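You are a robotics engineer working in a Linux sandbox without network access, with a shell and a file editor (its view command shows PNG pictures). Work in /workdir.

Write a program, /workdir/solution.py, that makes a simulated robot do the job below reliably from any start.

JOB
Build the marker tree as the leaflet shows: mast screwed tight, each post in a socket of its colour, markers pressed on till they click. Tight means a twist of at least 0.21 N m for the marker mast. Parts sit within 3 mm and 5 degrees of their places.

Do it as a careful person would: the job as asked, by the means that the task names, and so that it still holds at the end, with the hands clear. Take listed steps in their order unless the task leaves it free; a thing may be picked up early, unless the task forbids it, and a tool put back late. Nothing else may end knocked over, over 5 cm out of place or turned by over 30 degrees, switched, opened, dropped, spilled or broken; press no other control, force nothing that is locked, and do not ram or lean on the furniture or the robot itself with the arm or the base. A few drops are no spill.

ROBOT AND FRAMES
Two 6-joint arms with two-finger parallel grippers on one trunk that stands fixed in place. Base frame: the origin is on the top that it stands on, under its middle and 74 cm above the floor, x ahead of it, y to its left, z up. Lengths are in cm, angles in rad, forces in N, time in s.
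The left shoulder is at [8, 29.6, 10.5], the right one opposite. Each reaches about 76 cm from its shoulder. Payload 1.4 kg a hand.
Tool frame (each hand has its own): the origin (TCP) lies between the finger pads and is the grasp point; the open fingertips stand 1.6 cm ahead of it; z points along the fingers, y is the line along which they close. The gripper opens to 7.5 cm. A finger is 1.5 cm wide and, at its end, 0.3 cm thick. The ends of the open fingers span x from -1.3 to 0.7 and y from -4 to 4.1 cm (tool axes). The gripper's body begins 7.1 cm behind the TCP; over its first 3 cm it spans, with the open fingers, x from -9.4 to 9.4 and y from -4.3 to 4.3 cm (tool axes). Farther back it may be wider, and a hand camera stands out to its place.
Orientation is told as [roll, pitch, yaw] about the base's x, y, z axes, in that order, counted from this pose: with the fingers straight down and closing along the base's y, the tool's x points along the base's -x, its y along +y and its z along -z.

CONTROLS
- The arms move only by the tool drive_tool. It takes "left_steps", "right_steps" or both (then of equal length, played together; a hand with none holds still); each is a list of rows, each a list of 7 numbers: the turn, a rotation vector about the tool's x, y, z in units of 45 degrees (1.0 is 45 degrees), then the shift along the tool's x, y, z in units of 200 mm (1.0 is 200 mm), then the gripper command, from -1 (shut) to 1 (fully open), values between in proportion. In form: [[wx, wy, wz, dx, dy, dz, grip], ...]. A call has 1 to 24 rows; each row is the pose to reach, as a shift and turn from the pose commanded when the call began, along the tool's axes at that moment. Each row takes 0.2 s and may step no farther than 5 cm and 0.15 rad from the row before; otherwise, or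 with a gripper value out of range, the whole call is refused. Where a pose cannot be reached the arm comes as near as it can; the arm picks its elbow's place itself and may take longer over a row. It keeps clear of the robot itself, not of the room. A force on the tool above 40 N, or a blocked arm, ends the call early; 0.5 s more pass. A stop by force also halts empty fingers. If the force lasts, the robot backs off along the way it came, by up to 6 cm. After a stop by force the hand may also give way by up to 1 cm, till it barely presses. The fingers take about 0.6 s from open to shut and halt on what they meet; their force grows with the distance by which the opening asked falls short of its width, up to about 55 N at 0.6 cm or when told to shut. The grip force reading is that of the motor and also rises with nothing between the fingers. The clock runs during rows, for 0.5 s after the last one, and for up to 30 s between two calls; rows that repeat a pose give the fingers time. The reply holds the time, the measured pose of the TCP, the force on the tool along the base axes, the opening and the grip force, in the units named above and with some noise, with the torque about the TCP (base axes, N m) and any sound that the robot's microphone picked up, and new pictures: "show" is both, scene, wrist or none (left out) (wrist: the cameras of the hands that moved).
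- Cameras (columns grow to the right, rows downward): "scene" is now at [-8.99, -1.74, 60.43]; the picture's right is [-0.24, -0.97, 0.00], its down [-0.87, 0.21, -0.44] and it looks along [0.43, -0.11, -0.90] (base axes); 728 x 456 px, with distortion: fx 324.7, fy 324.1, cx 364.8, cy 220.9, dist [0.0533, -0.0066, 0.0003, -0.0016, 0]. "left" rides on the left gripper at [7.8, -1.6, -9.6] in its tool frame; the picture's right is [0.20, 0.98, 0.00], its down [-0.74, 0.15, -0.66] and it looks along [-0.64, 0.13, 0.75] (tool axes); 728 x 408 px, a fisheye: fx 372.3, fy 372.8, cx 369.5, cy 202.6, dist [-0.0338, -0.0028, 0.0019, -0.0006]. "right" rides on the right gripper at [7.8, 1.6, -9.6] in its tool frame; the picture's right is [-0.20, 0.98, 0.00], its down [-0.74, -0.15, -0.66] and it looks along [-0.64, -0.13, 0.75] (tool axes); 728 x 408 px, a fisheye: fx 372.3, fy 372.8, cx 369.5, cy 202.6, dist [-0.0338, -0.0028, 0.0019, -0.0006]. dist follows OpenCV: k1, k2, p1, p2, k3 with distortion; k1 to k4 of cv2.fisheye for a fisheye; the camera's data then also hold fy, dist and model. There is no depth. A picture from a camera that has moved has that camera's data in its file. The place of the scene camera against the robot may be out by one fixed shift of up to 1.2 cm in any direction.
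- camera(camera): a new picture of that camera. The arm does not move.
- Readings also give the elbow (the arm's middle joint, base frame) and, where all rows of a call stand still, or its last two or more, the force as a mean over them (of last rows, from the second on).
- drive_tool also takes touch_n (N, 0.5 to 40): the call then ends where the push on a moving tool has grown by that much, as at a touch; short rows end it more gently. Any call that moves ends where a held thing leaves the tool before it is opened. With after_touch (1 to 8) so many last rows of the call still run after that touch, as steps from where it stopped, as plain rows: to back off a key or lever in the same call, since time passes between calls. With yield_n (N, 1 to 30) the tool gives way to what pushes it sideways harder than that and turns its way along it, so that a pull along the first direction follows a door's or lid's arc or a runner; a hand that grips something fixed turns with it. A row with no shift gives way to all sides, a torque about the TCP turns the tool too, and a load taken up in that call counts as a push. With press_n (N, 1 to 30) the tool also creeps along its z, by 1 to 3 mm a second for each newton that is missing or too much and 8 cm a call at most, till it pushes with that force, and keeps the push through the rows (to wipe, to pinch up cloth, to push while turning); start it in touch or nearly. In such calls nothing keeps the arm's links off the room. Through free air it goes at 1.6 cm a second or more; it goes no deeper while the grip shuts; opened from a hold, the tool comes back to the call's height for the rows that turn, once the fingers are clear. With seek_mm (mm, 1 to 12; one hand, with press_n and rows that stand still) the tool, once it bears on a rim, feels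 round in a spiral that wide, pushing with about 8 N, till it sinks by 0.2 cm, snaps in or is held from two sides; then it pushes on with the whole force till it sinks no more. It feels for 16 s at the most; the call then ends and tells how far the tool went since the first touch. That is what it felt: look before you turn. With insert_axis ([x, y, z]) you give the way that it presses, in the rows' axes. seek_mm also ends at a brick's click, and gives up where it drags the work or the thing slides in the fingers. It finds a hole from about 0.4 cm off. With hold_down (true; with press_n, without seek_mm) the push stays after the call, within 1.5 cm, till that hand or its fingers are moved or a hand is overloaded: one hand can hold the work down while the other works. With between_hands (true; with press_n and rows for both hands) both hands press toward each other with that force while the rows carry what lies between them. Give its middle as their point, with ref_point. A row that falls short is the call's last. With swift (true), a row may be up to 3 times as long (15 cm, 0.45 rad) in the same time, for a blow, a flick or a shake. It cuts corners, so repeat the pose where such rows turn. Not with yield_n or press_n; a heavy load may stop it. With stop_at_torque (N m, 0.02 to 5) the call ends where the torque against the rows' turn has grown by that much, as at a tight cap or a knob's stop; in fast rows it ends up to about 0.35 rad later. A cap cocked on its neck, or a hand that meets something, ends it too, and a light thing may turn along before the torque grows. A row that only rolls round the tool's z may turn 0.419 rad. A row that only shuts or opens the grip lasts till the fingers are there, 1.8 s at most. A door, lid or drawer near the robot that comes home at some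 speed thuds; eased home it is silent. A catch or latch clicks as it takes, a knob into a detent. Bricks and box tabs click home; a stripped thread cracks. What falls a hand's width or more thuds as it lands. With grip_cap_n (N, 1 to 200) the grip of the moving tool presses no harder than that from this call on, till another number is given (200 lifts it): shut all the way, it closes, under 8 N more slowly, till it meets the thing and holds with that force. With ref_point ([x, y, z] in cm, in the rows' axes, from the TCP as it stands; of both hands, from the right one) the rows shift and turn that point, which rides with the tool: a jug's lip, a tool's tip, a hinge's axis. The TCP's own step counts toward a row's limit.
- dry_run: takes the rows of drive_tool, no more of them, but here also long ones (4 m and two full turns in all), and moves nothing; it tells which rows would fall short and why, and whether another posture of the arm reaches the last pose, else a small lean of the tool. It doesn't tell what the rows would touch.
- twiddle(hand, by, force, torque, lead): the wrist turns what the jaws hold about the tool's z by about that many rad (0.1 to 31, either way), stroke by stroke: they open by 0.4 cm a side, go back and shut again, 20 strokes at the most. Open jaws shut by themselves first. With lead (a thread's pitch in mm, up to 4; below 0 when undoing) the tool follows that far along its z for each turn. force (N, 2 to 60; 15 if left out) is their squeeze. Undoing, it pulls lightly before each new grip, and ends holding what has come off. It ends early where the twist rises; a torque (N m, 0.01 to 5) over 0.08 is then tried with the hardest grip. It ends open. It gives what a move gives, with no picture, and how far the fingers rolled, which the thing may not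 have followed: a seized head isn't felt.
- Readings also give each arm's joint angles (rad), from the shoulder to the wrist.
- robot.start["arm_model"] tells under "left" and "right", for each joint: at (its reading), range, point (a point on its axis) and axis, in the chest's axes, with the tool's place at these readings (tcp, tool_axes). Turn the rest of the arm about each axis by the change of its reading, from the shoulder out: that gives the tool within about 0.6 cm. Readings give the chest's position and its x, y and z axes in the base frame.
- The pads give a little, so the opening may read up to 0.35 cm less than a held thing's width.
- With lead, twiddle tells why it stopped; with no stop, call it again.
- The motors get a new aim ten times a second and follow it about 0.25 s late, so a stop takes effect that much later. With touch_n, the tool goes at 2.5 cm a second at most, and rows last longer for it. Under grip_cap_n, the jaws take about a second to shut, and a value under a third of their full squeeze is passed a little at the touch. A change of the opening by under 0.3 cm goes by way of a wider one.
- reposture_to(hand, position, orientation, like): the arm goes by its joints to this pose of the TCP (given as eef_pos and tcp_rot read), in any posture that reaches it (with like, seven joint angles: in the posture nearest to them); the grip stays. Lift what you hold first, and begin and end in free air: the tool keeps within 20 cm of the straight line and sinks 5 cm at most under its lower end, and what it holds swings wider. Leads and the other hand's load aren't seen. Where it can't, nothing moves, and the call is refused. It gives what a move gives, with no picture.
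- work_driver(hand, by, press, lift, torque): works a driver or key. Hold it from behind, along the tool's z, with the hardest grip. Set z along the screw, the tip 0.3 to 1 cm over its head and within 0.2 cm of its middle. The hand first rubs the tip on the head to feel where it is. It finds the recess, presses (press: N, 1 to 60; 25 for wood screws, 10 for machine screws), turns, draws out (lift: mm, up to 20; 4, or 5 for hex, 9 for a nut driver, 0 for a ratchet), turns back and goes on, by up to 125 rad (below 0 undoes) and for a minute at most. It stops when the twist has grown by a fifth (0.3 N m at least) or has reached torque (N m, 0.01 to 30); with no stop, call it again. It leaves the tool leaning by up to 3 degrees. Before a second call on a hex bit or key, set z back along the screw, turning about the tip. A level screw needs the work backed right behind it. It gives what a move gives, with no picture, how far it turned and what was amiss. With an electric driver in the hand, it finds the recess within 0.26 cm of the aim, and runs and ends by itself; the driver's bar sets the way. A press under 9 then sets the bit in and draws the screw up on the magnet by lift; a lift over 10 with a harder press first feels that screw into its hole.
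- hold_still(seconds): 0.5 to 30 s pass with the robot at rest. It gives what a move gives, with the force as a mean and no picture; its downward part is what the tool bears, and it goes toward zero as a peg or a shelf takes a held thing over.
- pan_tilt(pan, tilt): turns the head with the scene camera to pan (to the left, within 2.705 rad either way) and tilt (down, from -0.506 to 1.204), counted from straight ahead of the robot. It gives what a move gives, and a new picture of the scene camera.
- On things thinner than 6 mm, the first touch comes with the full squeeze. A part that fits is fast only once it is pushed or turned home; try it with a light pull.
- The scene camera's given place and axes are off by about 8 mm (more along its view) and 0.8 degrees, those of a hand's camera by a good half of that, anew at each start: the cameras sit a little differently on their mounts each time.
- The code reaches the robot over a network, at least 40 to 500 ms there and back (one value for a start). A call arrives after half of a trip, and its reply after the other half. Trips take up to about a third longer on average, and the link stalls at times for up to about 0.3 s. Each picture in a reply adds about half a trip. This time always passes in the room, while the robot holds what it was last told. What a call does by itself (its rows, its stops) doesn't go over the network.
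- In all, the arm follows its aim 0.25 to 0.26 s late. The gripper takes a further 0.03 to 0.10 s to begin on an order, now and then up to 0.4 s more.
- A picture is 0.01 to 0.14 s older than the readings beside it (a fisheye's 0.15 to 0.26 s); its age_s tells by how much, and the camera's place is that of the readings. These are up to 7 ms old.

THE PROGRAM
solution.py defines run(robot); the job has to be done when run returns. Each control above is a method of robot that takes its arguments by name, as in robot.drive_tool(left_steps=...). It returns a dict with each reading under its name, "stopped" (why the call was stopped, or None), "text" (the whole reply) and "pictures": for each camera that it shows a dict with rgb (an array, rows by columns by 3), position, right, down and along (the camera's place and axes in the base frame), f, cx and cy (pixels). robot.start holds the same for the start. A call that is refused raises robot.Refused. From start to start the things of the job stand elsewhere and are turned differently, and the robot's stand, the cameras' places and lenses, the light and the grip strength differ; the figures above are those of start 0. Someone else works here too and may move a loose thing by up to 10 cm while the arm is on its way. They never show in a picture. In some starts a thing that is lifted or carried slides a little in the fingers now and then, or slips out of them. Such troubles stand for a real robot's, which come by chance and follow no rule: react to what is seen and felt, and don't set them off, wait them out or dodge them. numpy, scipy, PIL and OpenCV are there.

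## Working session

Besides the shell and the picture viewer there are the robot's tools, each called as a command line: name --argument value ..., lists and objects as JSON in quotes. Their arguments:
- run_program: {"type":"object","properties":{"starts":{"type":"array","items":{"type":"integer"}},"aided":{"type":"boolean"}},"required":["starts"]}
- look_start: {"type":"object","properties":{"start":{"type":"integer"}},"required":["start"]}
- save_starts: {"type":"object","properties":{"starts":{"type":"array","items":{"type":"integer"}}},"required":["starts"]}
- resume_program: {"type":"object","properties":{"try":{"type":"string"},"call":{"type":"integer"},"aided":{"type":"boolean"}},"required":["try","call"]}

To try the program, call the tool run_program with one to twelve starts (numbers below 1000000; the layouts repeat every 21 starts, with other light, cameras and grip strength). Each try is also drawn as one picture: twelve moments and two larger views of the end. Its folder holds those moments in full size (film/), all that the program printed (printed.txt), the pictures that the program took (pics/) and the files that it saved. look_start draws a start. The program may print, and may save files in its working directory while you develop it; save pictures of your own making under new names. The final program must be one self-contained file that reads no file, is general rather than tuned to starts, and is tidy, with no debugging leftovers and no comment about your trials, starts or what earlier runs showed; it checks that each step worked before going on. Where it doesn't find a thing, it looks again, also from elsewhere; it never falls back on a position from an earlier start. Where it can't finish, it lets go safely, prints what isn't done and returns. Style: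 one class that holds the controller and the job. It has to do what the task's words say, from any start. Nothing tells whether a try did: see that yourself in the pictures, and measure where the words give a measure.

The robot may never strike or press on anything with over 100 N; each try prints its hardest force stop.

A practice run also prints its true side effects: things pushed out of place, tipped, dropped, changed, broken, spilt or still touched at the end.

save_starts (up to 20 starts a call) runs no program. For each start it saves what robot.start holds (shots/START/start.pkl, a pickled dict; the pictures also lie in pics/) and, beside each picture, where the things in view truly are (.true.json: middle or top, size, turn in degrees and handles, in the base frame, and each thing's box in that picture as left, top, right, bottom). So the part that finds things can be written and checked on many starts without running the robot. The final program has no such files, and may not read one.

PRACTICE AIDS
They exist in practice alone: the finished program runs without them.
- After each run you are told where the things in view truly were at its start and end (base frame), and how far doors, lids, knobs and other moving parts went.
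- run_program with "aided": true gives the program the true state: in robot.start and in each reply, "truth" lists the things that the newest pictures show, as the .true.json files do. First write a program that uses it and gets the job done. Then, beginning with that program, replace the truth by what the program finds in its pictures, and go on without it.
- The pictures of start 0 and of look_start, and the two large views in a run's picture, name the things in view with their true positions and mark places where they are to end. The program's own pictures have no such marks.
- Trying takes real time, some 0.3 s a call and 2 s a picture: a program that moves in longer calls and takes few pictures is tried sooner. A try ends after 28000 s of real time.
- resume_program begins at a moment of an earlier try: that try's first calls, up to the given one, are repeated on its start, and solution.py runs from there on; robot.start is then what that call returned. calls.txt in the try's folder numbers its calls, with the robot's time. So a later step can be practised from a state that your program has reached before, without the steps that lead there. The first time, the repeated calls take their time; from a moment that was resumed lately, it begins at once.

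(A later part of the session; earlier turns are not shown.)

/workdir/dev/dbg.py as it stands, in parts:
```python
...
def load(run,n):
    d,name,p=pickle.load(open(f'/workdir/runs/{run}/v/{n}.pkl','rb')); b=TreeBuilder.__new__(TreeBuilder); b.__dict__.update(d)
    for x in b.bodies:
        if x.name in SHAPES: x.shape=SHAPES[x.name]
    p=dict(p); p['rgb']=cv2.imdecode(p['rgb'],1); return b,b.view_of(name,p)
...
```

```bash
cd /workdir/dev; cat src/40_find.py src/50_move.py
```

```text
    # ------------------------------------------------------------ finding things

    def see(self, view, wanted=()):
        """Fits all known things to a picture and looks in it for those of the wanted that aren't known."""
        if view.camera.parent in self.hands:
            self.fit(view, view.camera.parent.fingers, 0.7)
        for body in (self.base, self.rack, self.spider, self.mast, self.collar, *self.posts, *self.markers):
            if body.known:
                near = norm(self.relative(view.camera, body)[0][:3, 3]) < 16
                self.fit(view, body, 0.45 if near else 0.6)
                if body in self.markers and body.parent is None and self.shown(view, body, 0.45 if near else 0.6):
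                    self.note_foot(view, body)
        for body in wanted:
            if not body.known and (self.rack.known or body not in self.posts):
                self.find(view, body)
        return view

    def shown(self, view, body, least=0.6):
        return view.scores.get(body.number, 0) >= least

    def note_foot(self, view, marker):
        """Adds up the evidence for each way that a marker's black foot may point, and follows the best.
        Black doesn't count where the ball's own shade may cause it, so only a lifted marker proves upright."""
        globe, foot = marker.shape.solids
        camera, centre = self.world(view.camera), apply(self.world(marker), globe.centre)[0]
        eye, across = camera[:3, 3] - centre, np.linspace(-1.5, 1.5, 25) * globe.radius
        rays = unit(apply(swing(UP, unit(eye)), grid(across, across, 0)) - eye)
        seen, lifted = rays @ camera[:3, :3], marker.parent is not None
        _, material, owner = self.cast(view.camera, seen)
        clear = in_picture(view.lens, seen, 1) & ((material == 0) | np.isin(owner, [marker.number, self.rack.number]))
        if clear.sum() < 200:
            return
        behind = first_hit(globe, eye + globe.centre, rays)
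        beneath = norm((eye - rays * (globe.radius + eye[2]) / rays[:, 2:])[:, :2]) < 1.3 * globe.radius * (not lifted)
        shade = np.where(np.isfinite(behind), eye[2] + rays[:, 2] * behind < 0.45 * globe.radius, beneath)
        brightness = pixel_values(view.image, project(view.lens, seen)).mean(1)
        dark = np.clip((0.5 - brightness / np.percentile(brightness[clear], 70)) / 0.15, -1, 1.0 * ~shade) * clear
        areas = [first_hit(foot, eye @ rest[:3, :3] + globe.centre, rays @ rest[:3, :3]) < behind for rest in MARKER_RESTS]
        areas[0] &= lifted
        marker.foot = marker.foot + np.array(areas) @ dark * min(1, 25 / norm(eye)) ** 2
        best = MARKER_RESTS[np.argmax(marker.foot + 8 * (np.arange(len(MARKER_RESTS)) == 0))]
        if best[:3, 2] @ self.world(marker)[:3, 2] < 0.95:
            pose = frame(centre) @ best @ frame(-globe.centre)
            if lifted:
                marker.pose = inverse(self.world(marker.parent)) @ pose
            else:
                self.try_pose(view, marker, self.rest_of(marker, pose))

    def table_outline(self):
        return cv2.convexHull(self.cells[self.on_table, :2].astype(np.float32))[:, 0]

    def inside_table(self, points):
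        """How far points lie inside the part of the table that has been seen."""
        corners = self.table_outline()
        inward = unit(np.roll(corners, -1, 0) - corners)[:, ::-1] * [-1, 1]
        return np.min(points[..., :2] @ inward.T - np.sum(corners * inward, 1), -1)

    def note_table(self, view):
        """Notes which cells show table and which have now been looked at."""
        points = apply(inverse(self.world(view.camera)), self.cells)
        chosen = np.flatnonzero(in_picture(view.lens, points) & (norm(points) < 3 * self.world(view.camera)[2, 3]))
        points = points[chosen]
        clear = self.cast(view.camera, unit(points))[0] > norm(points) - 3
        plain = cv2.erode(view.hues["table"].astype(np.uint8), np.ones((5, 5)))
        _, labels, stats, _ = cv2.connectedComponentsWithStats(plain)
        wide = (stats[:, cv2.CC_STAT_AREA] > 3000)[labels] & (plain > 0)
        self.on_table[chosen[clear & pixel_values(wide, project(view.lens, points))]] = True
        self.unseen[chosen[clear]] *= 1 - self.chance(norm(points[clear]))

    @staticmethod
    def chance(distances):
        """How likely a small thing is to be noticed from so far."""
        return np.clip(1.05 - distances / 200, 0, 0.9)

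    def ground(self, points):
        """Height of what a thing at these places stands on."""
        height = np.zeros(points.shape[:-1])
        for board in (self.rack, self.block):
            if board.known:
                local = apply(inverse(self.world(board)), points * [1, 1, 0] + 0.3 * UP)
                height[distance(board.shape.solids[0], local).reshape(height.shape) < 0] = 0.585
        return height

    def taken_pixels(self, view):
        """Where the picture shows the robot or a thing that is accounted for."""
        width, height = view.lens.size
        pixels = grid(np.arange(1, height, 3), np.arange(1, width, 3), 0)[:, 1::-1]
        _, material, owner = self.cast(view.camera, unproject(view.lens, pixels))
        doubtful = [part.number for part in self.parts if part.known and view.scores.get(part.number, 1) < 0.4]
        taken = (material > 0) & ~np.isin(owner, [self.rack.number, self.block.number, *doubtful])
        taken = taken.reshape(len(range(1, height, 3)), -1).astype(np.uint8)
        return cv2.resize(taken, (width, height), interpolation=cv2.INTER_NEAREST) > 0

    def likeness(self, view, taken, name, poses):
        """How well the hues of the picture agree with a thing at each pose."""
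        seen, shares = inverse(self.world(view.camera)) @ poses, []
        for hue, points in PROBES[name].items():
            points = apply(seen, points)
            pixels = project(view.lens, points)
            hidden = pixel_values(taken, pixels) | ~in_picture(view.lens, points, 1)
            shares.append(np.where(hidden, 0.5, pixel_values(view.hues[hue], pixels)).mean(1))
        return np.prod(np.array(shares) + 0.02, 0) ** (1 / len(shares))

    def guesses(self, view, body):
        """Poses at which the hues suggest a thing, best first."""
        taken, camera = self.taken_pixels(view), self.world(view.camera)
        hue, anchors = next(iter(PROBES[body.name].items()))
        pixels = np.argwhere(view.hues[hue] & ~taken)[:, ::-1]
        if len(pixels) < 3:
            return []
        rays = unproject(view.lens, pixels) @ camera[:3, :3].T
        rays = rays[rays[:, 2] < -0.3]
        rays = rays[self.inside_table(camera[:3, 3] - rays * camera[2, 3] / rays[:, 2:]) > -15]
        if len(rays) < 3:
            return []
        count = min(150 * len(rays), 15000)
        rests = [np.eye(4), LYING.get(body.name, np.eye(4)) if body.fallen else np.eye(4)]
        poses = spin(self.random.uniform(-np.pi, np.pi, count)) @ self.random.choice(rests, count)
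        rays, anchors = self.random.choice(rays, count), apply(poses, self.random.choice(anchors, count)[:, None])[:, 0]
        places = camera[:3, 3] - anchors + rays * (anchors[:, 2:] - camera[2, 3]) / rays[:, 2:]
        if body in self.parts:
            places += rays * self.ground(places + anchors)[:, None] / rays[:, 2:]
        poses = frame(places) @ poses
        scores = self.likeness(view, taken, body.name, poses) * (self.inside_table(places) > -3)
        found, size = [], body.shape.radius
        while len(found) < 8 and scores.max() > 0.5:
            best = poses[scores.argmax()]
            scores[norm(poses[:, :2, 3] - best[:2, 3]) < min(1.3 * size, 4)] = 0
            for step in (0.2, 0.1, 0.05, 0.03):
                jitter = self.random.normal(size=(200, 3)) * step * [size / 2, size / 2, 1]
                jitter[0] = 0
                trials = frame(best[:3, 3] + jitter * [1, 1, 0], jitter * UP) @ frame(-best[:3, 3]) @ best
                merits = self.likeness(view, taken, body.name, trials)
                good = trials[merits > merits.max() - 0.02]
                best = good[norm(good[:, :3] - good[:, :3].mean(0)).sum(1).argmin()]
            found.append((merits.max(), best))
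        return [pose for merit, pose in sorted(found, key=lambda pair: -pair[0]) if merit > 0.68]

    def lay(self, body, pose, doubt, turn_doubt):
        """Assumes that a thing rests at about this pose."""
        lying = tilt(pose) > 0.5
        turning = lying or body not in self.parts or body is self.spider
        slant = (0.12 if body in self.markers else 0.04) if lying else 0.003 if body in self.parts else 0
        middle = apply(pose, body.shape.centre)[0] if lying else pose[:3, 3]
        by_board = body in self.parts and self.ground(middle + ring(1.5, 0)).any()
        spread = [doubt, doubt, 0.25 if by_board else 0.1 if lying else 0.015, slant, slant, turn_doubt * turning]
        self.put(body, None, pose, spread, frame(middle))

    def try_pose(self, view, body, pose):
        """Fits a thing from a guess that was made in this picture."""
        self.lay(body, pose, 6, 0.5)
        sight = pose[:3, 3] - self.world(view.camera)[:3, 3]
        doubt = 0.003 * norm(sight) + 0.04 * body.shape.radius
        self.impose(body, view.camera, [doubt, doubt] + [np.inf] * 4, axes=frame(pose[:3, 3]) @ swing(UP, unit(sight)))
        self.impose(body, view.camera, [np.inf] * 5 + [0.12 if body in self.markers else 0.06], axes=frame(pose[:3, 3]))
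        return self.fit(view, body, 0.4 if body is self.leaflet else 0.6) or 0

    def find(self, view, body):
        """Looks for a thing anywhere in a picture."""
        before, best = self.snapshot(), (0, None)
        for pose in self.guesses(view, body):
            score = self.try_pose(view, body, pose)
            if score >= (0.4 if body is self.leaflet else 0.6) and score > best[0] + 0.05 and self.plausible(view, body):
                best = score, self.snapshot()
            self.restore(before)
        view.scores[body.number] = best[0]
        if best[1] is None:
            return False
        self.restore(best[1])
        if body in self.markers:
            self.note_foot(view, body)
        if body is self.rack:
            for post, cup in zip(self.posts, CUPS):
                self.put(post, self.rack, frame((*cup, 0.7)), [0.03, 0.03, 0.02, 0.015, 0.015, 0])
        return True

    def plausible(self, view, body):
        """Rules out things that are found in another one or where a closer look has found nothing twice,
        and tells apart the pale round things, whose outlines are much alike from afar."""
        centre = self.middle(body)
        for other in self.parts:
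            if other.known and other is not body and other.name == body.name and self.shown(view, other):
                if norm(self.middle(other) - centre) < 1.2:
                    return False
        if sum(norm(decoy - centre) < 2.5 for decoy in self.decoys) > 1:
            return False
        if body is self.block:
            return self.rack.known and norm(centre - self.middle(self.rack)) > 20
        if body not in (self.collar, *self.markers):
            along = apply(self.relative(view.camera, body)[0], body.shape.beads[:, :3])
            return tilt(body.pose) < 0.5 or np.mean(self.cast(view.camera, unit(along))[2] == body.number) > 0.7
        seen = self.relative(view.camera, body)[0]
        inner, outer = (pixel_values(view.image, project(view.lens, apply(seen, points))).sum(1)
                        for points in PROBES[body.name].values())
        if body is self.collar:
            return np.median(inner) > 1.3 * np.median(outer)
        return np.median(inner) > np.median(outer) * 0.95 and self.shown(view, body, 0.7)

    # ------------------------------------------------------------ keeping clear

    def own_gaps(self, hand, q, width):
        """How far the beads from the forearm out are from where the controller refuses to go."""
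        shoulder, upper, *outer = self.arm_beads(hand, q, width, true=False)
        group = np.repeat(np.arange(len(outer)), [beads.shape[1] for beads in outer])
        beads, inner = np.concatenate(outer, 1), np.concatenate([shoulder, upper], 1)
        points, radii = beads[..., :3], beads[..., 3] + np.array([-0.8, 0, 0.4, 0.5])[group]
        gaps = np.min([distance(solid, points) for solid in SHUNNED], 0)
        between = norm(points[:, group > 1, None] - inner[:, None, :, :3]) - inner[:, None, :, 3]
        gaps[:, group > 1] = np.minimum(gaps[:, group > 1], between.min(2) + 0.3)
        return gaps - radii

    def other(self, hand):
        return self.hands[hand is self.hands[0]]

    def obstacles(self):
        return [body for body in self.bodies if body.shape is not None and body.known and body.parent not in self.hands]

    def gaps(self, hand, q, width, touch=(), load=None, alone=False):
        """Free distance of each bead of the arm and of its load, at each posture. The fingers may touch
        some things. An arm that is alone counts on the other one being folded away."""
        groups = self.arm_beads(hand, q, width)[1:]
        if load is not None:
            groups.append(self.moved_beads(self.tool_at(hand, q) @ load.pose, load.shape.beads))
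        group = np.repeat(np.arange(len(groups)), [g.shape[1] for g in groups])
        beads = np.concatenate(groups, 1)
        points, radii = beads[..., :3], beads[..., 3] + np.array([0.5, 0.5, 0.4, 0.2, 0, 0])[group]
        gaps = points[..., 2] - radii - np.where(group > 0, self.floor, 0) + 0.15 * (group == 4)
        if self.wall is not None:
            gaps = np.minimum(gaps, self.wall.offset - points @ self.wall.normal - radii)
        other, outer = self.other(hand), (group > 0) & (group < 5)
        gaps[:, outer] = np.minimum(gaps[:, outer], self.own_gaps(hand, q, width))
        gaps, points, radii = gaps.ravel(), points.reshape(-1, 3), radii.ravel()
        group = np.tile(group, len(q))
        theirs = self.arm_beads(other, self.folded(other, 0) if alone else other.q, other.width)
        theirs = np.vstack(theirs[:2] if alone else theirs[:5])
        gaps = np.minimum(gaps, (cdist(points, theirs[:, :3]) - theirs[:, 3]).min(1) - radii - 1)
        things = self.obstacles()
        poses = [self.world(body) for body in things]
        ranges = cdist([apply(pose, body.shape.centre)[0] for body, pose in zip(things, poses)], points) - radii
        for body, pose, away in zip(things, poses, ranges):
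            near = away < body.shape.radius + 4
            if body in touch:
                near &= group != 4
            elif body is hand.parent:
                near &= group > 1
            near = np.flatnonzero(near)
            if len(near):
                local = apply(inverse(pose), points[near])
                nearest = np.min([distance(solid, local) for solid in body.shape.solids], 0)
                gaps[near] = np.minimum(gaps[near], nearest - radii[near] - 1.5 * (body is self.leaflet))
        return gaps.reshape(len(q), -1)

    def rate(self, hand, tools, width, touch=()):
        """Cost of having the tool pass through each row of poses; infinite where it can't."""
        q = self.joints_for(hand, tools.reshape(-1, *tools.shape[-3:]))
        room = joint_room(q).min(1)
        cost = np.full(len(q), np.inf)
        usable = np.flatnonzero(room > 0.03)
        for rows in np.array_split(usable, 1 + len(usable) // 200) if len(usable) else ():
            gaps = self.gaps(hand, q[rows].reshape(-1, 6), width, touch, alone=True).reshape(len(rows), -1)
            crowding = np.sort(np.exp(-np.maximum(gaps, 0) / 0.5), 1)[:, -20:].sum(1) / 5
            crowding += 60 * np.maximum(0.15 - gaps.min(1), 0)
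            heading, *_, bend, roll = q[rows, 0].T
            twisting = 0.15 * roll ** 2 + 0.45 * (bend - np.pi / 2) ** 2 + 4 * np.maximum(heading - 1.8, 0)
            failed = sum(4 * np.exp(-self.span(q[rows, 0], posture) ** 2 / 150) for arm, posture in self.barred if arm is hand)
            cost[rows] = np.where(gaps.min(1) > -0.3, crowding + twisting + failed + 3 * np.exp(-room[rows] / 0.08), np.inf)
        return cost.reshape(tools.shape[:-3])

    def route(self, hand, goal):
        """Postures through which straight joint moves lead freely to a goal, or None. Trees of short
        moves grow from both ends till they meet. The way has to get clearer as it leaves its ends."""
        ends = np.array([hand.q, goal])
        tools = self.tool_at(hand, ends)
        tight = self.gaps(hand, ends, hand.width, load=hand.held).min(1)

        def free(first, last, steps):
            if len(first) == 0:
                return np.zeros(0, bool)
            q = np.linspace(last, first, steps, endpoint=False, axis=1).reshape(-1, 6)
            away = cdist(self.tool_at(hand, q)[:, :3, 3], tools[:, :3, 3])
            margin = np.minimum((tight - 0.1 + widening * away).min(1), 2.0)
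            good = self.gaps(hand, q, hand.width, load=hand.held).min(1) > margin
            return (good & (joint_room(q) > min(0.03, joint_room(ends).min() - 0.01))).reshape(-1, steps).all(1)

        def shortened(way):
            for far in range(len(way) - 1, 0, -1):
                if free(way[:1], way[far:far + 1], 3 + int(self.span(way[0], way[far]))):
                    rest = shortened(way[far:]) if far < len(way) - 1 else []
                    return None if rest is None else [way[far]] + rest
            return None

        exits = np.vstack([[tools @ lift(-away), lift(away) @ tools] for away in (3, 6, 10)]).reshape(-1, 4, 4)
        nodes, trails, fresh = ends, [[0], [1]], np.arange(2)
        for widening in np.geomspace(0.22, 0.03, 60):
            trees = np.array([trail[0] for trail in trails])
            apart = self.span(nodes[fresh, None], nodes) + 1e4 * (trees[fresh, None] == trees)
            order = np.argsort(apart.min(1))[:30]
            firsts, lasts = fresh[order], apart.argmin(1)[order]
            joined = free(nodes[firsts], nodes[lasts], 12)
            for first, last in list(zip(firsts[joined], lasts[joined]))[:4]:
                out, back = sorted([trails[first], trails[last]])
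                postures = shortened(nodes[out + back[::-1]])
                if postures is not None:
                    return postures
            aims = np.vstack([self.joints_for(hand, exits)[:12 * (len(nodes) == 2)], self.wander(hand, ends, nodes)])
            aims = aims[joint_room(aims) > 0.03]
            apart = self.span(aims[:, None], nodes) + 1e4 * (trees != self.random.integers(2, size=(len(aims), 1)))
            roots = apart.argmin(1)
            aims = nodes[roots] + (aims - nodes[roots]) * np.minimum(15 / apart.min(1, keepdims=True), 1)
            for steps in (1, 12):
                good = free(nodes[roots], aims, steps)
                roots, aims = roots[good], aims[good]
            fresh = len(nodes) + np.arange(len(aims))
            trails += [trails[root] + [node] for root, node in zip(roots, fresh)]
            nodes = np.vstack([nodes, aims])
        return None

    def wander(self, hand, ends, nodes, count=50):
        """Random postures: near known ones, between two ends, and with the arm drawn in on the way."""
        between = ends[0] + self.random.uniform(-0.3, 1.3, (count, 1)) * (ends[1] - ends[0])
        drawn_in = between * [1, 0, 0, 0, 0, 1] + [0, -0.7, 2, 1.2, np.pi / 2, 0]
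        scatter = self.random.normal(size=(3 * count, 6)) * self.random.uniform(0.1, 0.7, (3 * count, 1))
        return np.vstack([self.random.choice(nodes, count), between, drawn_in]) + scatter * [0.5, 1, 1, 1, 0.7, 1.3]

    @staticmethod
    def span(first, last):
        """Roughly how far the hand's parts move between two postures."""
        return norm((last - first) * [45, 45, 35, 24, 17, 12])

    # ------------------------------------------------------------ moving

    def play(self, hand, postures, **options):
        """Commands a posture for each row. Gives False if a torque that was asked for stops the arm,
        and raises RuntimeError if anything else does."""
        for first in range(0, len(postures), 24):
            rows = np.asarray(postures[first:first + 24])
            steps = twist(inverse(links(hand.side, hand.command)[-1]) @ links(hand.side, rows)[-1])
            grip = np.full((len(rows), 1), np.clip(hand.opening / 3.75 - 1, -1, 1))
            steps = np.hstack([steps[:, 3:] / (np.pi / 4), steps[:, :3] / 20, grip])
            try:
                reply = self.call("drive_tool", **{hand.name + "_steps": steps.tolist()}, **options)
            except self.robot.Refused as refusal:
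                raise RuntimeError(f"a move was refused: {refusal}") from refusal
            hand.command = rows[-1]
            if reply["stopped"] or "out of reach" in reply["text"]:
                hand.command, hand.synced = hand.q, False
                if options and "torque" in str(reply["stopped"]):
                    return False
                raise RuntimeError(f"the {hand.name} arm stopped short: {reply['stopped'] or 'out of reach'}")
        return True

    def sync(self, hand):
        """Makes the commanded pose known again if it isn't, by commanding the pose that the arm has."""
        if hand.synced:
            return
        tool = links(hand.side, hand.q)[-1]
        orientation = Rotation.from_matrix((tool @ DOWN)[:3, :3]).as_euler("xyz")
        hand.command, hand.trim = hand.q, np.zeros(6)
        try:
            self.call("reposture_to", hand=hand.name, position=tool[:3, 3].tolist(), orientation=orientation.tolist())
            hand.synced = True
        except self.robot.Refused:
            hand.synced = False

    def paced(self, hand, first, last, speed):
        """Rows for a straight joint move that starts and ends gently."""
        tools = links(hand.side, np.linspace(first, last, 21))[-1]
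        steps = twist(inverse(tools[:-1]) @ tools[1:])
        rows = 20 * np.pi / 2 * max(norm(steps[:, :3]).max() / speed, norm(steps[:, 3:]).max() / 0.135)
        return first + ease(int(rows) + 2)[:, None] * (last - first)

    def travel(self, hand, goal):
        """Takes the arm to a posture by a free way."""
        self.aim = hand, goal
        self.sync(hand)
        postures = self.route(hand, goal)
        if postures is None:
            raise RuntimeError(f"no free way for the {hand.name} arm")
        stops = [hand.command] + postures
        hand.trim = np.zeros(6)
        self.play(hand, np.vstack([self.paced(hand, a, b, 4.2) for a, b in zip(stops, stops[1:])] + [goal]))

    def pushing(self, hand, q, force):
        """What to add to a posture's command so that the soft joints push the tool with a force."""
        point = links(hand.side, q)[-1][:3, 3]
        return joint_twists(hand.side, q).T @ np.r_[force, np.cross(point, force)] / STIFFNESS

    def slide(self, hand, tool, speed=0.8, push=0.0, shake=0.0):
        """Moves the tool on a straight line, ending with a push downward or with a fading shake
        that frees the joints from their friction."""
        self.sync(hand)
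        start = self.world(hand)
        way = twist(inverse(start) @ tool)
        shares = ease(int(max(norm(way[:3]) / speed, norm(way[3:]) / 0.08, abs(push) / 3)) + 2)[:, None]
        q = self.joints_for(hand, start @ frame(shares * way[:3], shares * way[3:]))
        if joint_room(q).min() < -0.03:
            raise RuntimeError(f"the {hand.name} arm can't reach there")
        extra = hand.trim + self.pushing(hand, q[-1], -push * UP)
        rows = q + (1 - shares) * (hand.command - hand.q) + shares * extra
        waves = np.array([1, 1, -1, -1] * 3) * np.linspace(1, 0, 12) if shake else np.zeros(1)
        rows = np.vstack([rows, rows[-1] + shake * np.outer(waves, [0.7, 1, -1, 1, 1, 1])])
        self.play(hand, np.clip(rows, JOINT_LOW + 0.005, JOINT_HIGH - 0.005))

    def settle(self, hand, tool, within, point=np.zeros(3)):
        """Brings the tool to a pose in free air until a point that rides with it is within some distance."""
        for attempt in range(4):
            self.slide(hand, tool, shake=0.008)
            if norm((apply(self.world(hand), point) - apply(tool, point))[0] * [1, 1, 0.4]) < within:
                break
            hand.trim = hand.trim + np.clip(self.joints_for(hand, tool) - hand.q, -0.02, 0.02) / (attempt + 2)

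    def set_opening(self, hand, opening):
        if opening != hand.opening:
            self.sync(hand)
            hand.opening = opening
            self.play(hand, [hand.command] * 2)
```

```bash
cd /workdir/dev; cat src/60_survey.py harness.py; cat mk.sh tr.sh ins.py; ls ../runs* | head -50
```

```text
    # ------------------------------------------------------------ looking around

    def look(self, hand, wanted=()):
        return self.see(self.picture(hand.name), wanted)

    def missing(self):
        order = [self.rack, self.base, self.spider, self.leaflet, self.block, self.mast, self.collar, *self.markers]
        return [body for body in order + [post for post in self.posts if post.fallen] if not body.known]

    def look_over(self, view):
        """Takes in a picture of the table at large."""
        self.see(view)
        self.note_table(view)
        for body in self.missing():
            if not any(other.name == body.name and not other.known for other in self.bodies[:body.number]):
                if self.find(view, body) and body in (self.rack, self.block):
                    for part in self.parts:
                        if part.known and part.parent is None and self.ground(self.middle(part)) > self.world(part)[2, 3] + 0.3:
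                            self.try_pose(view, part, self.rest_of(part, part.pose))
        if self.rack.known:
            normal = self.world(self.rack)[:3, 1]
            self.wall = Record(normal=normal, offset=np.max(self.cells[self.on_table] @ normal) - 1)
        return view

    def pan(self, pan, tilt_down):
        return self.view_of("scene", self.call("pan_tilt", pan=pan, tilt=tilt_down)["pictures"]["scene"])

    def folded(self, hand, heading):
        """A posture with the hand drawn in, above all that stands on the table."""
        tool = frame((6, -30 * hand.side, 0), (0, 0, heading)) @ frame((24, 0, 20), (0, -0.25, 0)) @ DOWN
        return solve_arm(hand.side, tool)

    def park(self, hand, shunned=None):
        """Folds the arm and turns it away from the middle and from some beads, as far as there is room."""
        postures = np.array([self.folded(hand, -hand.side * heading) for heading in np.arange(1.2, -1.5, -0.2)])
        merit = np.minimum(self.gaps(hand, postures, 7.5, load=hand.held, alone=True).min(1), 2.5) * 10
        if shunned is not None:
            beads = np.concatenate(self.arm_beads(hand, postures, 7.5)[2:5], 1)
            apart = norm(beads[:, :, None, :3] - shunned[:, :3]) - beads[..., 3:] - shunned[:, 3]
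            merit += np.minimum(apart.min((1, 2)), 6)
        goal = postures[np.argmax(merit)]
        if self.span(hand.q, goal) > 3:
            self.travel(hand, goal)

    def go(self, hand, goal):
        """Takes one arm to a posture, with the other one out of its way."""
        self.park(self.other(hand), np.vstack(self.arm_beads(hand, goal, hand.width)))
        self.travel(hand, goal)

    def viewpoints(self, hand, count=500):
        """Random postures that are well clear of everything, and the camera's pose at each."""
        draw = self.random.uniform
        heading, reach = draw(-2.2, 2.6, count) * hand.side, draw(16, 52, count)
        places = np.c_[6 + reach * np.cos(heading), reach * np.sin(heading) - 30 * hand.side, draw(14, 24, count)]
        tools = frame(places) @ spin(heading) @ frame(turn=draw([-0.5, -0.7, 0], [0.5, 0.2, 0], (count, 3)))
        q = self.joints_for(hand, tools @ spin(draw(-1.9, 1.9, count)) @ DOWN)
        q = q[joint_room(q) > 0.06]
        beads = np.concatenate(self.arm_beads(hand, q, 7.5)[3:5], 1)
        home = norm(beads[..., :2] - hand.home[:2, 3]) < 32
        q = q[((self.inside_table(beads) > 2) | home).all(1) & (self.gaps(hand, q, 7.5).min(1) > 2.5)]
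        return q, self.tool_at(hand, q) @ hand.camera.pose

    def best_view(self, hands, points, weights, tried):
        """The hand and posture from which the most weight of points should be seen."""
        best = 0, None, None
        for hand in hands:
            q, cameras = self.viewpoints(hand)
            if len(q) == 0:
                continue
            seen = apply(inverse(cameras), points)
            pixels = project(hand.camera.lens, seen)
            visible = in_picture(hand.camera.lens, seen, 25) & (pixels[..., 1] < 160 + 0.5 * abs(pixels[..., 0] - 365))
            visible &= norm(seen) < 2.5 * cameras[:, None, 2, 3]
            for index, eye in enumerate(cameras[:, :3, 3]):
                for body in (self.stand, *(h.parent for h in self.hands)):
                    back = inverse(self.world(body))
                    start, ends = apply(back, eye)[0], apply(back, points)
                    for solid in body.shape.solids:
                        visible[index] &= first_hit(solid, start, unit(ends - start)) > norm(ends - start) - 1
            merits = (visible * self.chance(norm(seen))) @ weights
            for other, posture in tried:
                if other is hand:
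                    merits *= 1 - 0.9 * np.exp(-norm((q - posture) * [0.7, 1, 1, 1.5, 1.5, 0.7]) ** 2)
            if merits.max() > best[0]:
                best = merits.max(), hand, q[merits.argmax()]
        return best[1:]

    def take_best_view(self, hands, points, weights, tried):
        hand, posture = self.best_view(hands, points, weights, tried)
        if hand is None:
            return None
        tried.append((hand, posture))
        try:
            self.travel(hand, posture)
        except RuntimeError:
            return None
        return self.picture(hand.name)

    def wake(self):
        """Takes in the first pictures and lifts both hands."""
        for name, picture in self.robot.start["pictures"].items():
            view = self.view_of(name, picture)
            if name != "scene":
                self.see(view)
        for hand in self.hands:
            with suppress(RuntimeError):
                self.sync(hand)
                self.play(hand, self.paced(hand, hand.command, self.folded(hand, hand.side * hand.q[0]), 3.5))

    def survey(self):
        """Finds everything on the table, and learns the errors of both arms from what their cameras see."""
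        for pan in (0.0, 0.6, -0.6):
            self.look_over(self.pan(pan, 1.1))
        self.floor, tried = 11, []
        for hand in self.hands:
            self.park(self.other(hand))
            marks = np.vstack([apply(self.world(body), body.shape.beads[::3, :3])
                               for body in (self.base, self.rack, self.spider) if body.known] or [self.cells[::20]])
            for _ in range(4):
                view = self.take_best_view([hand], marks, np.ones(len(marks)), tried)
                if view is not None:
                    self.look_over(view)
        self.search([body for body in self.missing() if body is not self.block])

    def search(self, wanted):
        """Looks till the wanted things are known: with the scene camera, and from wherever most is yet to be seen."""
        tried = []
        for attempt in range(25):
            self.floor = 0 if self.mast.known and self.rack.known else 11
            if all(body.known for body in wanted):
                return
            for body in wanted:
                body.fallen |= attempt > 8
            near = cdist(self.cells, [hand.home[:3, 3] for hand in self.hands]).min(1)
            chosen = np.flatnonzero((self.inside_table(self.cells) > -4) & (near < 70))
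            places = self.cells[self.random.choice(chosen, 600, p=self.unseen[chosen] / self.unseen[chosen].sum())]
            if attempt % 4 == 0:
                for hand in self.hands:
                    self.park(hand)
                bearing = np.median(np.arctan2(places[:, 1], places[:, 0] + 25))
                self.look_over(self.pan(bearing + self.random.uniform(-0.3, 0.3), 1.1))
                continue
            view = self.take_best_view(self.hands, places, np.ones(len(places)), tried)
            if view is not None:
                self.look_over(view)
        self.decoys = []
        raise RuntimeError("not found: " + ", ".join(body.name for body in wanted if not body.known))

    def lose(self, part):
        """Gives up a part's place; it is then looked for near that place first."""
        place = self.world(part)[:3, 3]
        self.unseen = 0.003 + np.exp(-(norm((self.cells - place)[:, :2]) / 14) ** 2)
        self.put(part, None, frame(place), np.zeros(6))
        part.known, part.fallen, part.foot = False, True, np.zeros(len(MARKER_RESTS))


# ======================= dev harness =======================
import pickle as _pk, os as _os, time as _tm, traceback as _tb, functools as _ft
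np.set_printoptions(precision=2, suppress=True, linewidth=200)
def _extra(o):
    return [l for l in o.get('text','').split('\n') if l and not l.startswith(('left_','right_','chest','head pan','time_s')) and 'joints allow' not in l]
class Dev(TreeBuilder):
    ncalls=0; now=0.; npic=0; depth=0; verbose=True
    def __getstate__(s):
        d=dict(s.__dict__); d.pop('robot',None); d['sounds']=''; return d
    def say(s,*a):
        open('trace.txt','a').write(f'[{s.ncalls} {s.now:.0f}s] '+'  '*s.depth+' '.join(str(x) for x in a)+'\n')
    def call(s,control,**k):
        o=super().call(control,**k); s.ncalls+=1; s.now=o.get('time_s',s.now); s.last=o.get('truth')
        if s.last: s.truths={**getattr(s,'truths',{}),**{(t['name'],tuple(t['centre'])):t for t in s.last}}
        x=_extra(o)
        if (x and control not in('camera','pan_tilt')) or o.get('stopped'): s.say('TEXT',control,o.get('stopped'),x)
        return o
    def view_of(s,name,picture):
        v=super().view_of(name,picture); s.npic+=1; v.n=s.npic
        _os.makedirs('v',exist_ok=True); p=dict(picture); p['rgb']=cv2.imencode('.jpg',picture['rgb'],[cv2.IMWRITE_JPEG_QUALITY,97,cv2.IMWRITE_JPEG_SAMPLING_FACTOR,cv2.IMWRITE_JPEG_SAMPLING_FACTOR_444])[1]
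        d=s.__getstate__(); d['cov']=s.cov
        _pk.dump((d,name,p),open(f'v/{s.npic}.pkl','wb')); return v
    def see(s,view,*a):
        v=super().see(view,*a)
        s.say(f'pic {view.n} {view.camera.name}',' '.join(f"{s.tag(s.bodies[i])}:{int(x*99)}" for i,x in view.scores.items())); return v
    def find(s,view,body):
        r=super().find(view,body)
        if r: s.say('found',s.tag(body),s.world(body)[:3,3],f'{view.scores[body.number]:.2f} tilt {np.degrees(tilt(s.world(body))):.0f}')
        return r
    def tag(s,b): return ''.join(w[0] for w in b.name.split())+str(b.number) if ' ' in b.name else b.name[:4]
    def fmt(s,x):
        if isinstance(x,Record): return s.tag(x) if hasattr(x,'number') else '.'
        if isinstance(x,np.ndarray) and x.shape==(4,4): return str(x[:3,3])
        if isinstance(x,np.ndarray) and x.size>6: return '..'
        if isinstance(x,(tuple,list)): return '('+','.join(s.fmt(y) for y in x[:4])+')'
        return f'{x:.2f}' if isinstance(x,float) else str(x)
    def compare(s):
        out=[]
        for b in s.parts+[s.leaflet]:
            if not b.known: out.append(s.tag(b)+':?'); continue
            c=apply(s.world(b),b.shape.centre)[0]; T=[np.array(k[1]) for k in getattr(s,'truths',{}) if k[0].endswith(b.name)]
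            if T:
                e=min(norm((t-c)[:2]) for t in T)
                if e>(1.5 if b is not s.leaflet else 2.5): out.append(f'{s.tag(b)}:{e:.1f}')
        return ' '.join(out)
    def checkpoint(s,name):
        _pk.dump(s.__getstate__(),open(f'ck_{name}.pkl','wb')); s.say('CHECKPOINT',name,'call',s.ncalls)
    def off(s,hand):
        p=hand.held
        if p is None or not hasattr(p,'home'): return ''
        o=s.offset(p)
        if norm(o[:3,3])>8: return ''
        J=s.relative(p.home,p)[1]
        return f'off {o[:3,3]} tilt {np.degrees(tilt(o)):.1f} sd {np.sqrt(np.diag(J@s.cov@J.T))[:3]}'
    def slide(s,hand,tool,*a,**k):
        super().slide(hand,tool,*a,**k); T=s.world(hand)
        s.say('slide',k or '','miss',T[:3,3]-tool[:3,3],'F',hand.force,'w',hand.width,s.off(hand))
    def turn(s,hand,grip,a,b,*r,**k):
        x=super().turn(hand,grip,a,b,*r,**k); s.say(f'turn {a:.2f} {b:.2f}',x,'F',hand.force,'T',hand.torque,'w',hand.width,'mast z',f'{s.mast.pose[2,3]:.2f}'); return x
    def check_load(s,hand):
        super().check_load(hand); s.say('  held',hand.held.pose[:3,3],hand.held.pose[:3,2],s.off(hand))
    def plan(s,part,direct,thorough=False):
        t=_tm.process_time(); p=super().plan(part,direct,thorough); x=''
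        if hasattr(p,'hand'): T=s.world(part)@p.grip; x=f'{p.hand.name} z {T[:3,2]} x {T[:3,0]}'
        s.say('plan',s.tag(part),'direct' if direct else 'relay','thorough'*thorough,f'{p.cost:.1f}',x,f'cpu {_tm.process_time()-t:.1f}'); return p
    def recover(s):
        s.hitches=getattr(s,'hitches',0)+1; return super().recover()
    def assign_seats(s):
        super().assign_seats(); print('survey',f'{s.now:.0f}s',s.compare()); s.checkpoint('survey')
    def persist(s,step,*a):
        r=super().persist(step,*a)
        if step.__name__ in ('mount','tighten'): s.checkpoint(s.tag(a[0]) if a else 'tight')
        return r
    def go_on(s,stop=None):
        try:
            for part in s.parts:
                if part.parent is not part.home: s.persist(s.mount,part)
                if part is s.mast and not _os.environ.get('TIGHT') and not any(p.parent is p.home for p in s.posts): s.persist(s.tighten)
                if s.tag(part)==stop: break
        except RuntimeError as e: print('Stopped',e)
        s.withdraw()
    def withdraw(s):
        super().withdraw(); print(f'end {s.now:.0f}s calls {s.ncalls} pics {s.npic} hitches',getattr(s,'hitches',0))
def _traced(name):
    f=getattr(Dev,name)
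    def g(s,*a,**k):
        s.say(name,*[s.fmt(x) for x in a]); s.depth+=1; t=_tm.process_time()
        try:
            r=f(s,*a,**k)
            if r is not None: s.say('->',s.fmt(r),f'cpu {_tm.process_time()-t:.1f}')
            return r
        except RuntimeError as e:
            if not hasattr(e,'said'): s.say('RAISE',e); e.said=1; print(f'[{s.ncalls}] {name}:',e)
            raise
        finally: s.depth-=1
    g.__name__=name; setattr(Dev,name,g)
for _n in 'survey travel grasp pick carry insert line_up let_go mount search screw tighten wrench sweep confirm recover put_down clear_away withdraw'.split():
    if hasattr(Dev,_n): _traced(_n)
def restore(robot,path):
    d=Dev.__new__(Dev); d.__dict__.update(_pk.load(open(path,'rb'))); d.robot=robot; d.depth=0; d.read(robot.start); return d
#!/bin/bash
cd /workdir/dev; cat src/*.py > tree.py
if [ -n "$1" ]; then cat tree.py harness.py $1 > ../solution.py; fi
#!/bin/bash
# tr.sh run from to [pics]
awk -v a=$2 -v b=$3 '{n=substr($1,2)+0} /^\[/{k=(n>=a&&n<=b)} k' /workdir/runs/$1/trace.txt | { if [ -z "$4" ]; then grep -v " pic "; else cat; fi; } | sed -E 's/  +/ /g; s/\[ /[/g; s/ \]/]/g; s/ [0-9]+s\]/]/; s/'"'"'//g' | cut -c1-190
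import sys,re
for run in sys.argv[2:]:
    part=None; L=open(f'/workdir/runs/{run}/trace.txt').read().split('\n'); out=''; inl=False; last=''
    for l in L:
        m=re.match(r'\[(\d+) (\d+)s\] ( *)(.*)',l)
        if not m: continue
        t=m[4]
        if t.startswith('mount'): part=t.split()[1]
        if not part or not re.match(sys.argv[1],part): continue
        o=re.search(r'off \[([^\]]*)\] tilt (\S+)',t); F=re.search(r'F \[([^\]]*)\]',t)
        f=lambda o:','.join(f'{float(x)*100:.0f}' for x in o[1].split())
        if t.startswith('line_up'): inl=len(m[3]); 
        if t.startswith('held') and o and inl and len(m[3])>inl+2: last=f(o); continue
        if t.startswith('slide') and o and ('0.006' in t or 'push' in t):
            if '0.006' in t: out+=f'\n{run[4:]} {part} [{m[1]}] ({last})'
            out+=f' | {f(o)} F{float(F[1].split()[2]):.0f}'
        elif t.startswith('held') and o and float(o[1].split()[2])<1.2: out+=f' pic {f(o)} t{o[2]}'
        elif t.startswith('TEXT'): out+=' '+t[20:60]
        elif t.startswith('let_go'): out+=' OK'
    print(out)
003_start1
004_start1
005_start1
005_start22
006_start1
007_start1
008_start0
008_start1
009_start0
010_start1
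011_start1
012_start1
013_start1
014_start1
015_start1
016_start1
017_start1
018_start1
019_start10
019_start11
019_start2
019_start3
019_start4
019_start5
019_start6
019_start7
019_start8
019_start9
020_start0
020_start1
020_start12
020_start13
020_start14
020_start15
020_start16
020_start17
020_start18
020_start19
020_start20
021_start1
022_start2
023_start2
024_start2
025_start2
025_start3
025_start4
```

```bash
cd /workdir/dev; python ins.py '.p\d+' 025_start2 025_start3 025_start4; cat v3.py dbg.py t12.py
```

```text
 pic 483,200,-25 t0.6
start2 rp19 [234] (3,-1,170) | -3,-4,111 F0 | -6,-8,12 F8 | -6,-9,10 F12 pic -4,-5,14 t0.1 OK
start2 rp22 [265] (-1,-4,177) | 0,-2,113 F-1 | -2,-9,4 F7 | 2,-14,2 F13 pic -1,-7,5 t0.3 OK
start2 yp21 [294] (1,-1,180) | 3,11,174 F2 | 3,10,172 F5
start2 yp21 [305] (6,3,185) | 8,7,171 F2 | 10,8,169 F5
start2 yp21 [311] (7,-4,180) | -1,-13,119 F-0 | -3,-18,29 F10 | -4,-19,26 F13 pic -5,-14,29 t0.1
start2 yp21 [322] (6,1,187) | -2,2,127 F1 | -4,1,26 F5 | -7,1,23 F12 pic -11,3,26 t0.4
start2 yp21 [329] (2,-2,171) | -7,4,113 F-1 | -8,3,28 F8 | -8,2,25 F13 pic -11,3,27 t0.3
start2 yp21 [340] (-2,-0,177) | -7,1,128 F1 | -14,-1,71 F-0 | -12,5,25 F8 | -11,4,22 F14 pic -10,3,26 t0.2
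start2 yp21 [355] (-5,4,179) | 8,3,116 F1 | 10,2,18 F6 | 9,1,15 F13 pic 8,-1,16 t0.1 OK
start2 yp24 [388] (-5,1,173) | 21,21,166 F2 | 17,19,163 F4
start2 yp24 [393] (-1,3,172) | 6,1,159 F3 | -16,-12,101 F-2 | -22,-16,36 F6 | -19,-28,16 F12 pic -17,-15,23 t1.6 OK
start2 bp20 [424] (2,2,177) | 4,-6,147 F2 | 8,-19,63 F-1 | 12,-20,20 F8 | 15,-27,16 F12 pic 12,-18,23 t0.5 OK
start2 bp23 [458] (1,4,189) | -4,-2,157 F3 | -13,-16,89 F0 | -16,-14,33 F7 | -18,-26,15 F15 pic -18,-14,-5 t0.4 OK
 pic 485,203,-2 t0.7
start3 rp19 [194] (-3,2,181) | -4,-9,110 F-1 | -6,-16,17 F7 | -1,-17,11 F11 pic 3,-12,17 t0.1 OK
start3 rp22 [219] (5,-3,176) | 5,0,127 F2 | 6,-9,4 F8 | 6,-16,-5 F12 pic 2,-5,6 t0.3 OK
start3 yp21 [258] (-5,1,177) | -2,-5,119 F-0 | 2,-8,11 F6 | 2,-12,5 F11 pic 1,-43,-5 t8.0
start3 yp21 [268] (2,5,178) | 4,-0,136 F1 | 10,-4,133 F4
start3 yp21 [276] (5,3,173) | 8,-3,136 F1 | 12,-5,133 F3
start3 yp21 [287] (-6,-4,188) | -2,2,115 F1 | 0,-1,5 F4 | -2,-7,-2 F11 pic 3,-5,12 t1.2 OK
start3 yp24 [313] (1,-5,175) | -6,-5,116 F-0 | -6,-8,11 F6 | -3,-9,7 F10 pic -24,-24,2 t3.4
start3 yp24 [324] (-2,3,174) | 2,-8,112 F0 | -0,-7,16 F8 | -4,-10,15 F13 pic -4,-5,18 t0.5 OK
start3 bp20 [366] (-5,2,180) | -2,3,116 F-1 | 19,6,-4 F8 | 25,9,-24 F11 pic 13,-3,-6 t0.3 OK
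start3 bp23 [394] (2,4,182) | -5,8,172 F4 | -5,5,171 F4
start3 bp23 [402] (3,-2,176) | 7,-4,164 F4 | 21,-22,83 F-0 | 25,-22,29 F9 | 28,-40,8 F12 pic 31,-37,9 t0.6
start3 bp23 [416] (1,4,178) | -3,8,168 F5 | -4,5,168 F6
start3 bp23 [425] (2,1,174) | 1,4,172 F5 | -1,1,170 F5
start3 bp23 [436] (-2,2,175) | -3,5,171 F4 | -5,6,168 F6
start3 bp23 [442] (6,0,176) | 11,12,171 F6 | 5,7,171 F4
start3 bp23 [454] (3,-2,173) | -3,-5,171 F6 | -2,-3,170 F5
start3 bp23 [461] (5,-3,176) | -0,2,171 F4 | 0,-0,169 F7
start3 bp23 [469] (-7,1,176) | -0,9,173 F5 | -4,2,166 F6 OK  ['heard: thud']
 pic 505,211,2 t0.5
start4 rp19 [208] (-7,-3,184) | 7,-8,121 F-0 | 10,-8,13 F7 | 12,-8,11 F13 pic 9,-6,14 t0.1 OK
start4 rp22 [248] (-1,6,182) | -0,4,135 F0 | 8,-3,63 F-1 | 9,-2,4 F6 | 10,-3,-1 F8 pic 4,-1,6 t0.2 OK
start4 yp21 [273] (6,-1,172) | 7,-3,126 F0 | 11,-4,14 F8 | 11,-5,7 F11 pic 6,-3,14 t0.1 OK
start4 yp24 [300] (-1,-1,177) | 11,4,138 F0 | 16,-1,89 F-0 | 16,0,22 F8 | 18,-0,18 F12 pic 10,2,23 t0.2 OK
start4 bp20 [327] (6,3,176) | 6,-0,153 F2 | 20,-12,76 F0 | 19,-9,33 F6 | 25,-15,18 F13 pic 12,-10,49 t0.9
start4 bp20 [342] (1,8,185) | -3,10,170 F2 | 0,10,168 F3
start4 bp20 [350] (-5,-5,177) | -15,-0,171 F1 | -17,-4,168 F5
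start4 bp20 [365] (-4,-1,179) | -10,4,171 F3 | -8,4,167 F5
start4 bp20 [377] (-1,-1,178) | -7,4,173 F4 | -5,6,170 F4
start4 bp20 [382] (1,1,177) | -3,4,174 F3 | -3,3,169 F4
start4 bp20 [395] (3,1,180) | -6,5,172 F3 | -5,3,169 F6
start4 bp20 [401] (1,6,173) | -3,17,173 F2 | -2,15,171 F4
start4 bp20 [409] (-6,0,179) | -10,3,171 F3 | -8,5,169 F5 OK  ['heard: thud']
# v3.py run n:x,y,z(part-local):part[:half] close-ups with and without overlay
from dbg import *
ims=[]
for a in sys.argv[1:]:
    run,n,part,z,h=a.split(':'); b,v=load(run,n); b.see(v); body=b.bodies[int(part)]; h=int(h)
    c=project(v.lens,apply(b.relative(v.camera,body)[0],float(z)*UP))[0]; x=int(np.clip(c[0]-h,0,728-2*h)); y=int(np.clip(c[1]-h,0,408-2*h)); f=int(np.ceil(200/h))
    ims+=[cv2.resize(draw(b,v,f,roi=(x,y,x+2*h,y+2*h),bodies=B),(400,400),interpolation=cv2.INTER_AREA) for B in ([],None)]
sheet(ims,4)
import sys,pickle,time; sys.path.insert(0,'/workdir/dev')
from tree import *
np.set_printoptions(precision=3,suppress=True,linewidth=170)
def sheet(ims,cols,name='/workdir/dev/a.png'):
    ims=list(ims)
    while len(ims)%cols: ims.append(np.zeros_like(ims[0]))
    cv2.imwrite(name,np.vstack([np.hstack(ims[i:i+cols]) for i in range(0,len(ims),cols)])[...,::-1])
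def draw(b,view,f=1,beads=False,roi=None,bodies=None):
    im=cv2.resize(view.image.clip(0,255).astype(np.uint8),None,fx=f,fy=f,interpolation=cv2.INTER_CUBIC)
    for body in (bodies if bodies is not None else b.bodies):
        if body.shape is not None and body.known:
            e=b.edges(view,body)
            if e is not None:
                for u in e.pixels: cv2.circle(im,tuple(int(x) for x in ((u+.5)*f-.5)*16),10,(255,0,255),-1,cv2.LINE_AA,4)
    if beads:
        back=inverse(b.world(view.camera))
        for h in b.hands:
            if h.camera is view.camera: continue
            B=np.vstack(b.arm_beads(h,h.q,h.width))
            for body in (b.stand,h.parent): B=np.vstack([B,b.moved_beads(b.world(body),body.shape.beads)]) if body is b.stand else B
            for x in B:
                c=apply(back,x[:3])[0]
                if c[2]>x[3]:
                    P=outline(ball('robot',x[3],c),np.zeros(3),0.01)[0]
                    if (unit(P)[:,2]>.35).all(): cv2.polylines(im,[(project(view.lens,P)*f).astype(np.int32)],True,(255,255,0),1,cv2.LINE_AA)
    return im if roi is None else im[int(roi[1]*f):int(roi[3]*f),int(roi[0]*f):int(roi[2]*f)]
def sd(b,ref,body):
    T,J=b.relative(ref,body); return np.sqrt(np.diag(J@b.cov@J.T))
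def load(run,n):
    d,name,p=pickle.load(open(f'/workdir/runs/{run}/v/{n}.pkl','rb')); b=TreeBuilder.__new__(TreeBuilder); b.__dict__.update(d)
    for x in b.bodies:
        if x.name in SHAPES: x.shape=SHAPES[x.name]
    p=dict(p); p['rgb']=cv2.imdecode(p['rgb'],1); return b,b.view_of(name,p)
def around(b,v,body,half=(90,60),f=4,dots=True):
    c=project(v.lens,apply(b.relative(v.camera,body)[0],body.shape.centre))[0]
    x=int(np.clip(c[0]-half[0],0,v.lens.size[0]-2*half[0])); y=int(np.clip(c[1]-half[1],0,v.lens.size[1]-2*half[1]))
    return draw(b,v,f,roi=(x,y,x+2*half[0],y+2*half[1]),bodies=None if dots else [])
def ck(run,name):
    b=TreeBuilder.__new__(TreeBuilder); b.__dict__.update(pickle.load(open(f'/workdir/runs/{run}/ck_{name}.pkl','rb'))); return b
# size-based depth of held parts against the depth known from the grasp
from dbg import *
import glob,os
for run in sys.argv[1:]:
    seen=set(); out=[]
    for n in range(1,len(glob.glob(f'../runs/{run}/v/*.pkl'))+1):
        d,name,p=pickle.load(open(f'../runs/{run}/v/{n}.pkl','rb'))
        H=[h for h in d['hands'] if h.name==name and h.held is not None]
        if not H: seen=set(); continue
        if seen: continue
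        seen.add(1); b,v=load(run,n); h=[x for x in b.hands if x.name==name][0]; part=h.held
        P0=b.relative(v.camera,part)[0]; s0=sd(b,v.camera,part); pt=HANDLING[part.name].height*UP; c0=apply(P0,pt)[0]
        b.loosen(part,[1,1,1,.05,.05,.0])
        for k in range(3):
            sn=b.cov.copy(); sc=b.fit(v,part,.4); b.cov=sn
        P=b.relative(v.camera,part)[0]; c=apply(P,pt)[0]
        print(run[4:],n,part.name,f'range {norm(c0):.2f} size-depth - prior {norm(c)-norm(c0):+.2f} lateral {(unit(c)-unit(c0))[:2]*norm(c0)} dtilt {np.degrees(norm(P[:3,2]-P0[:3,2])):.1f} score {sc:.2f}')
```

```bash
cd /workdir/dev; ls *.py; cat ed.py; head -c 1500 t14.py; echo; ls ../runs/025_start2 | head -30; python - <<'E'
import json,glob
f=sorted(glob.glob('/workdir/shots/0/pics/*scene*.true.json'))[0]
print(json.dumps(json.load(open(f)))[:1200])
E
```

```text
ba.py
base.py
cal1.py
cal2.py
chk.py
dbg.py
e1.py
e2.py
e3.py
e4.py
ed.py
err.py
err2.py
fing.py
geo.py
harness.py
ins.py
kin.py
lay.py
p1.py
p2.py
p3.py
p4.py
plot.py
t.py
t10.py
t11.py
t12.py
t13.py
t14.py
t2.py
t3.py
t4.py
t5.py
t6.py
t6b.py
t7.py
t8.py
t9.py
tree.py
trk.py
v.py
v2.py
v3.py
vis0.py
x1.py
x10.py
x11.py
x12.py
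x2.py
x3.py
x4.py
x5.py
x6.py
x7.py
x8.py
x9.py
def sub(path,a,b):
    path='/workdir/dev/'+path; s=open(path).read(); assert s.count(a)==1,(path,s.count(a),a); open(path,'w').write(s.replace(a,b))
def between(path,start,end,new):
    path='/workdir/dev/'+path; s=open(path).read(); i=s.index(start); j=s.index(end,i+1) if end else len(s); open(path,'w').write(s[:i]+new+s[j:])
from dbg import *
import glob
from multiprocessing import Pool
def job(run):
    F={}; out=[]
    for n in range(1,min(len(glob.glob(f'../runs/{run}/v/*.pkl')),137)+1):
        b,v=load(run,n)
        if not hasattr(b,'small'): b.small=b.markers; b.markers=[b.large,*b.small]; b.decoys=[]
        for m in b.markers:
            m.foot=F.get(m.number,np.zeros(len(MARKER_RESTS))); m.fallen=False
            if m.known and m.parent is None and tilt(m.pose)>.5: m.pose=frame(apply(m.pose,m.shape.solids[0].centre)[0]*[1,1,0])
        b.see(v)
        for m in b.markers:
            if m.parent in b.hands and m.parent.camera is v.camera and ('h',m.number) not in F:
                F['h',m.number]=1; f0=m.foot.copy(); b.note_foot(v,m); d=m.foot-f0; out.append(f'lift{m.number}@{n}: up {d[0]:.0f} other {d[1:].max():.0f}')
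            F[m.number]=m.foot
    return run+' '+' '.join(f'{k}:{f[1:].max():.0f}'+(f'({np.degrees(tilt(MARKER_RESTS[1+f[1:].argmax()])):.0f} at {b.world(b.bodies[k])[:2,3].round()})' if f[1:].max()>4 else '') for k,f in F.items() if type(k) is int)+' '+' '.join(out)
runs=['025_start2']+[r.split('/')[-1] for r in sorted(glob.glob('../runs/019_*')+glob.glob('../runs/020_*'))]
for r in Pool(2).imap(job,runs): print(r,flush=True)

calls.txt
ck_bp20.pkl
ck_bp23.pkl
ck_coll.pkl
ck_mast.pkl
ck_rp19.pkl
ck_rp22.pkl
ck_sm25.pkl
ck_sm27.pkl
ck_spid.pkl
ck_survey.pkl
ck_tight.pkl
ck_yp21.pkl
ck_yp24.pkl
film
film.png
pics
printed.txt
solution.py
trace.txt
v
{"time_s": 0.0, "things": [{"name": "marker spider", "centre": [31.8, -9.6, 1.0], "size": [16.9, 15.6, 1.9], "yaw": -13.0, "tilt": 0, "foot_top_z": [0.0, 1.9], "box": [315, 144, 389, 213]}, {"name": "clamp collar", "centre": [13.0, 17.6, 0.5], "size": [3.0, 3.0, 0.9], "yaw": 51.0, "tilt": 0, "foot_top_z": [0.0, 0.9], "box": [220, 279, 239, 297]}, {"name": "red post", "centre": [42.2, -29.5, 3.5], "size": [1.3, 1.3, 5.5], "yaw": -45.0, "tilt": 0, "foot_top_z": [0.7, 6.2], "box": [422, 109, 430, 125]}, {"name": "blue post", "centre": [56.1, -43.4, 5.6], "size": [1.3, 1.3, 9.7], "yaw": -45.0, "tilt": 0, "foot_top_z": [0.7, 10.4], "box": [456, 43, 470, 77]}, {"name": "yellow post", "centre": [49.2, -36.5, 4.5], "size": [1.3, 1.3, 7.5], "yaw": -45.0, "tilt": 0, "foot_top_z": [0.7, 8.2], "box": [440, 77, 451, 100]}, {"name": "red post", "centre": [52.6, -39.9, 3.5], "size": [1.3, 1.3, 5.5], "yaw": -45.0, "tilt": 0, "foot_top_z": [0.7, 6.2], "box": [449, 72, 456, 88]}, {"name": "blue post", "centre": [45.7, -33.0, 5.6], "size": [1.3, 1.3, 9.7], "yaw": -45.0, "tilt": 0, "foot_top_z": [0.7, 10.4], "box": [431, 81, 444, 112]}, {"name":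 "yellow post", "centre": [59.6, -46.8, 4.5], "size": [1.
```

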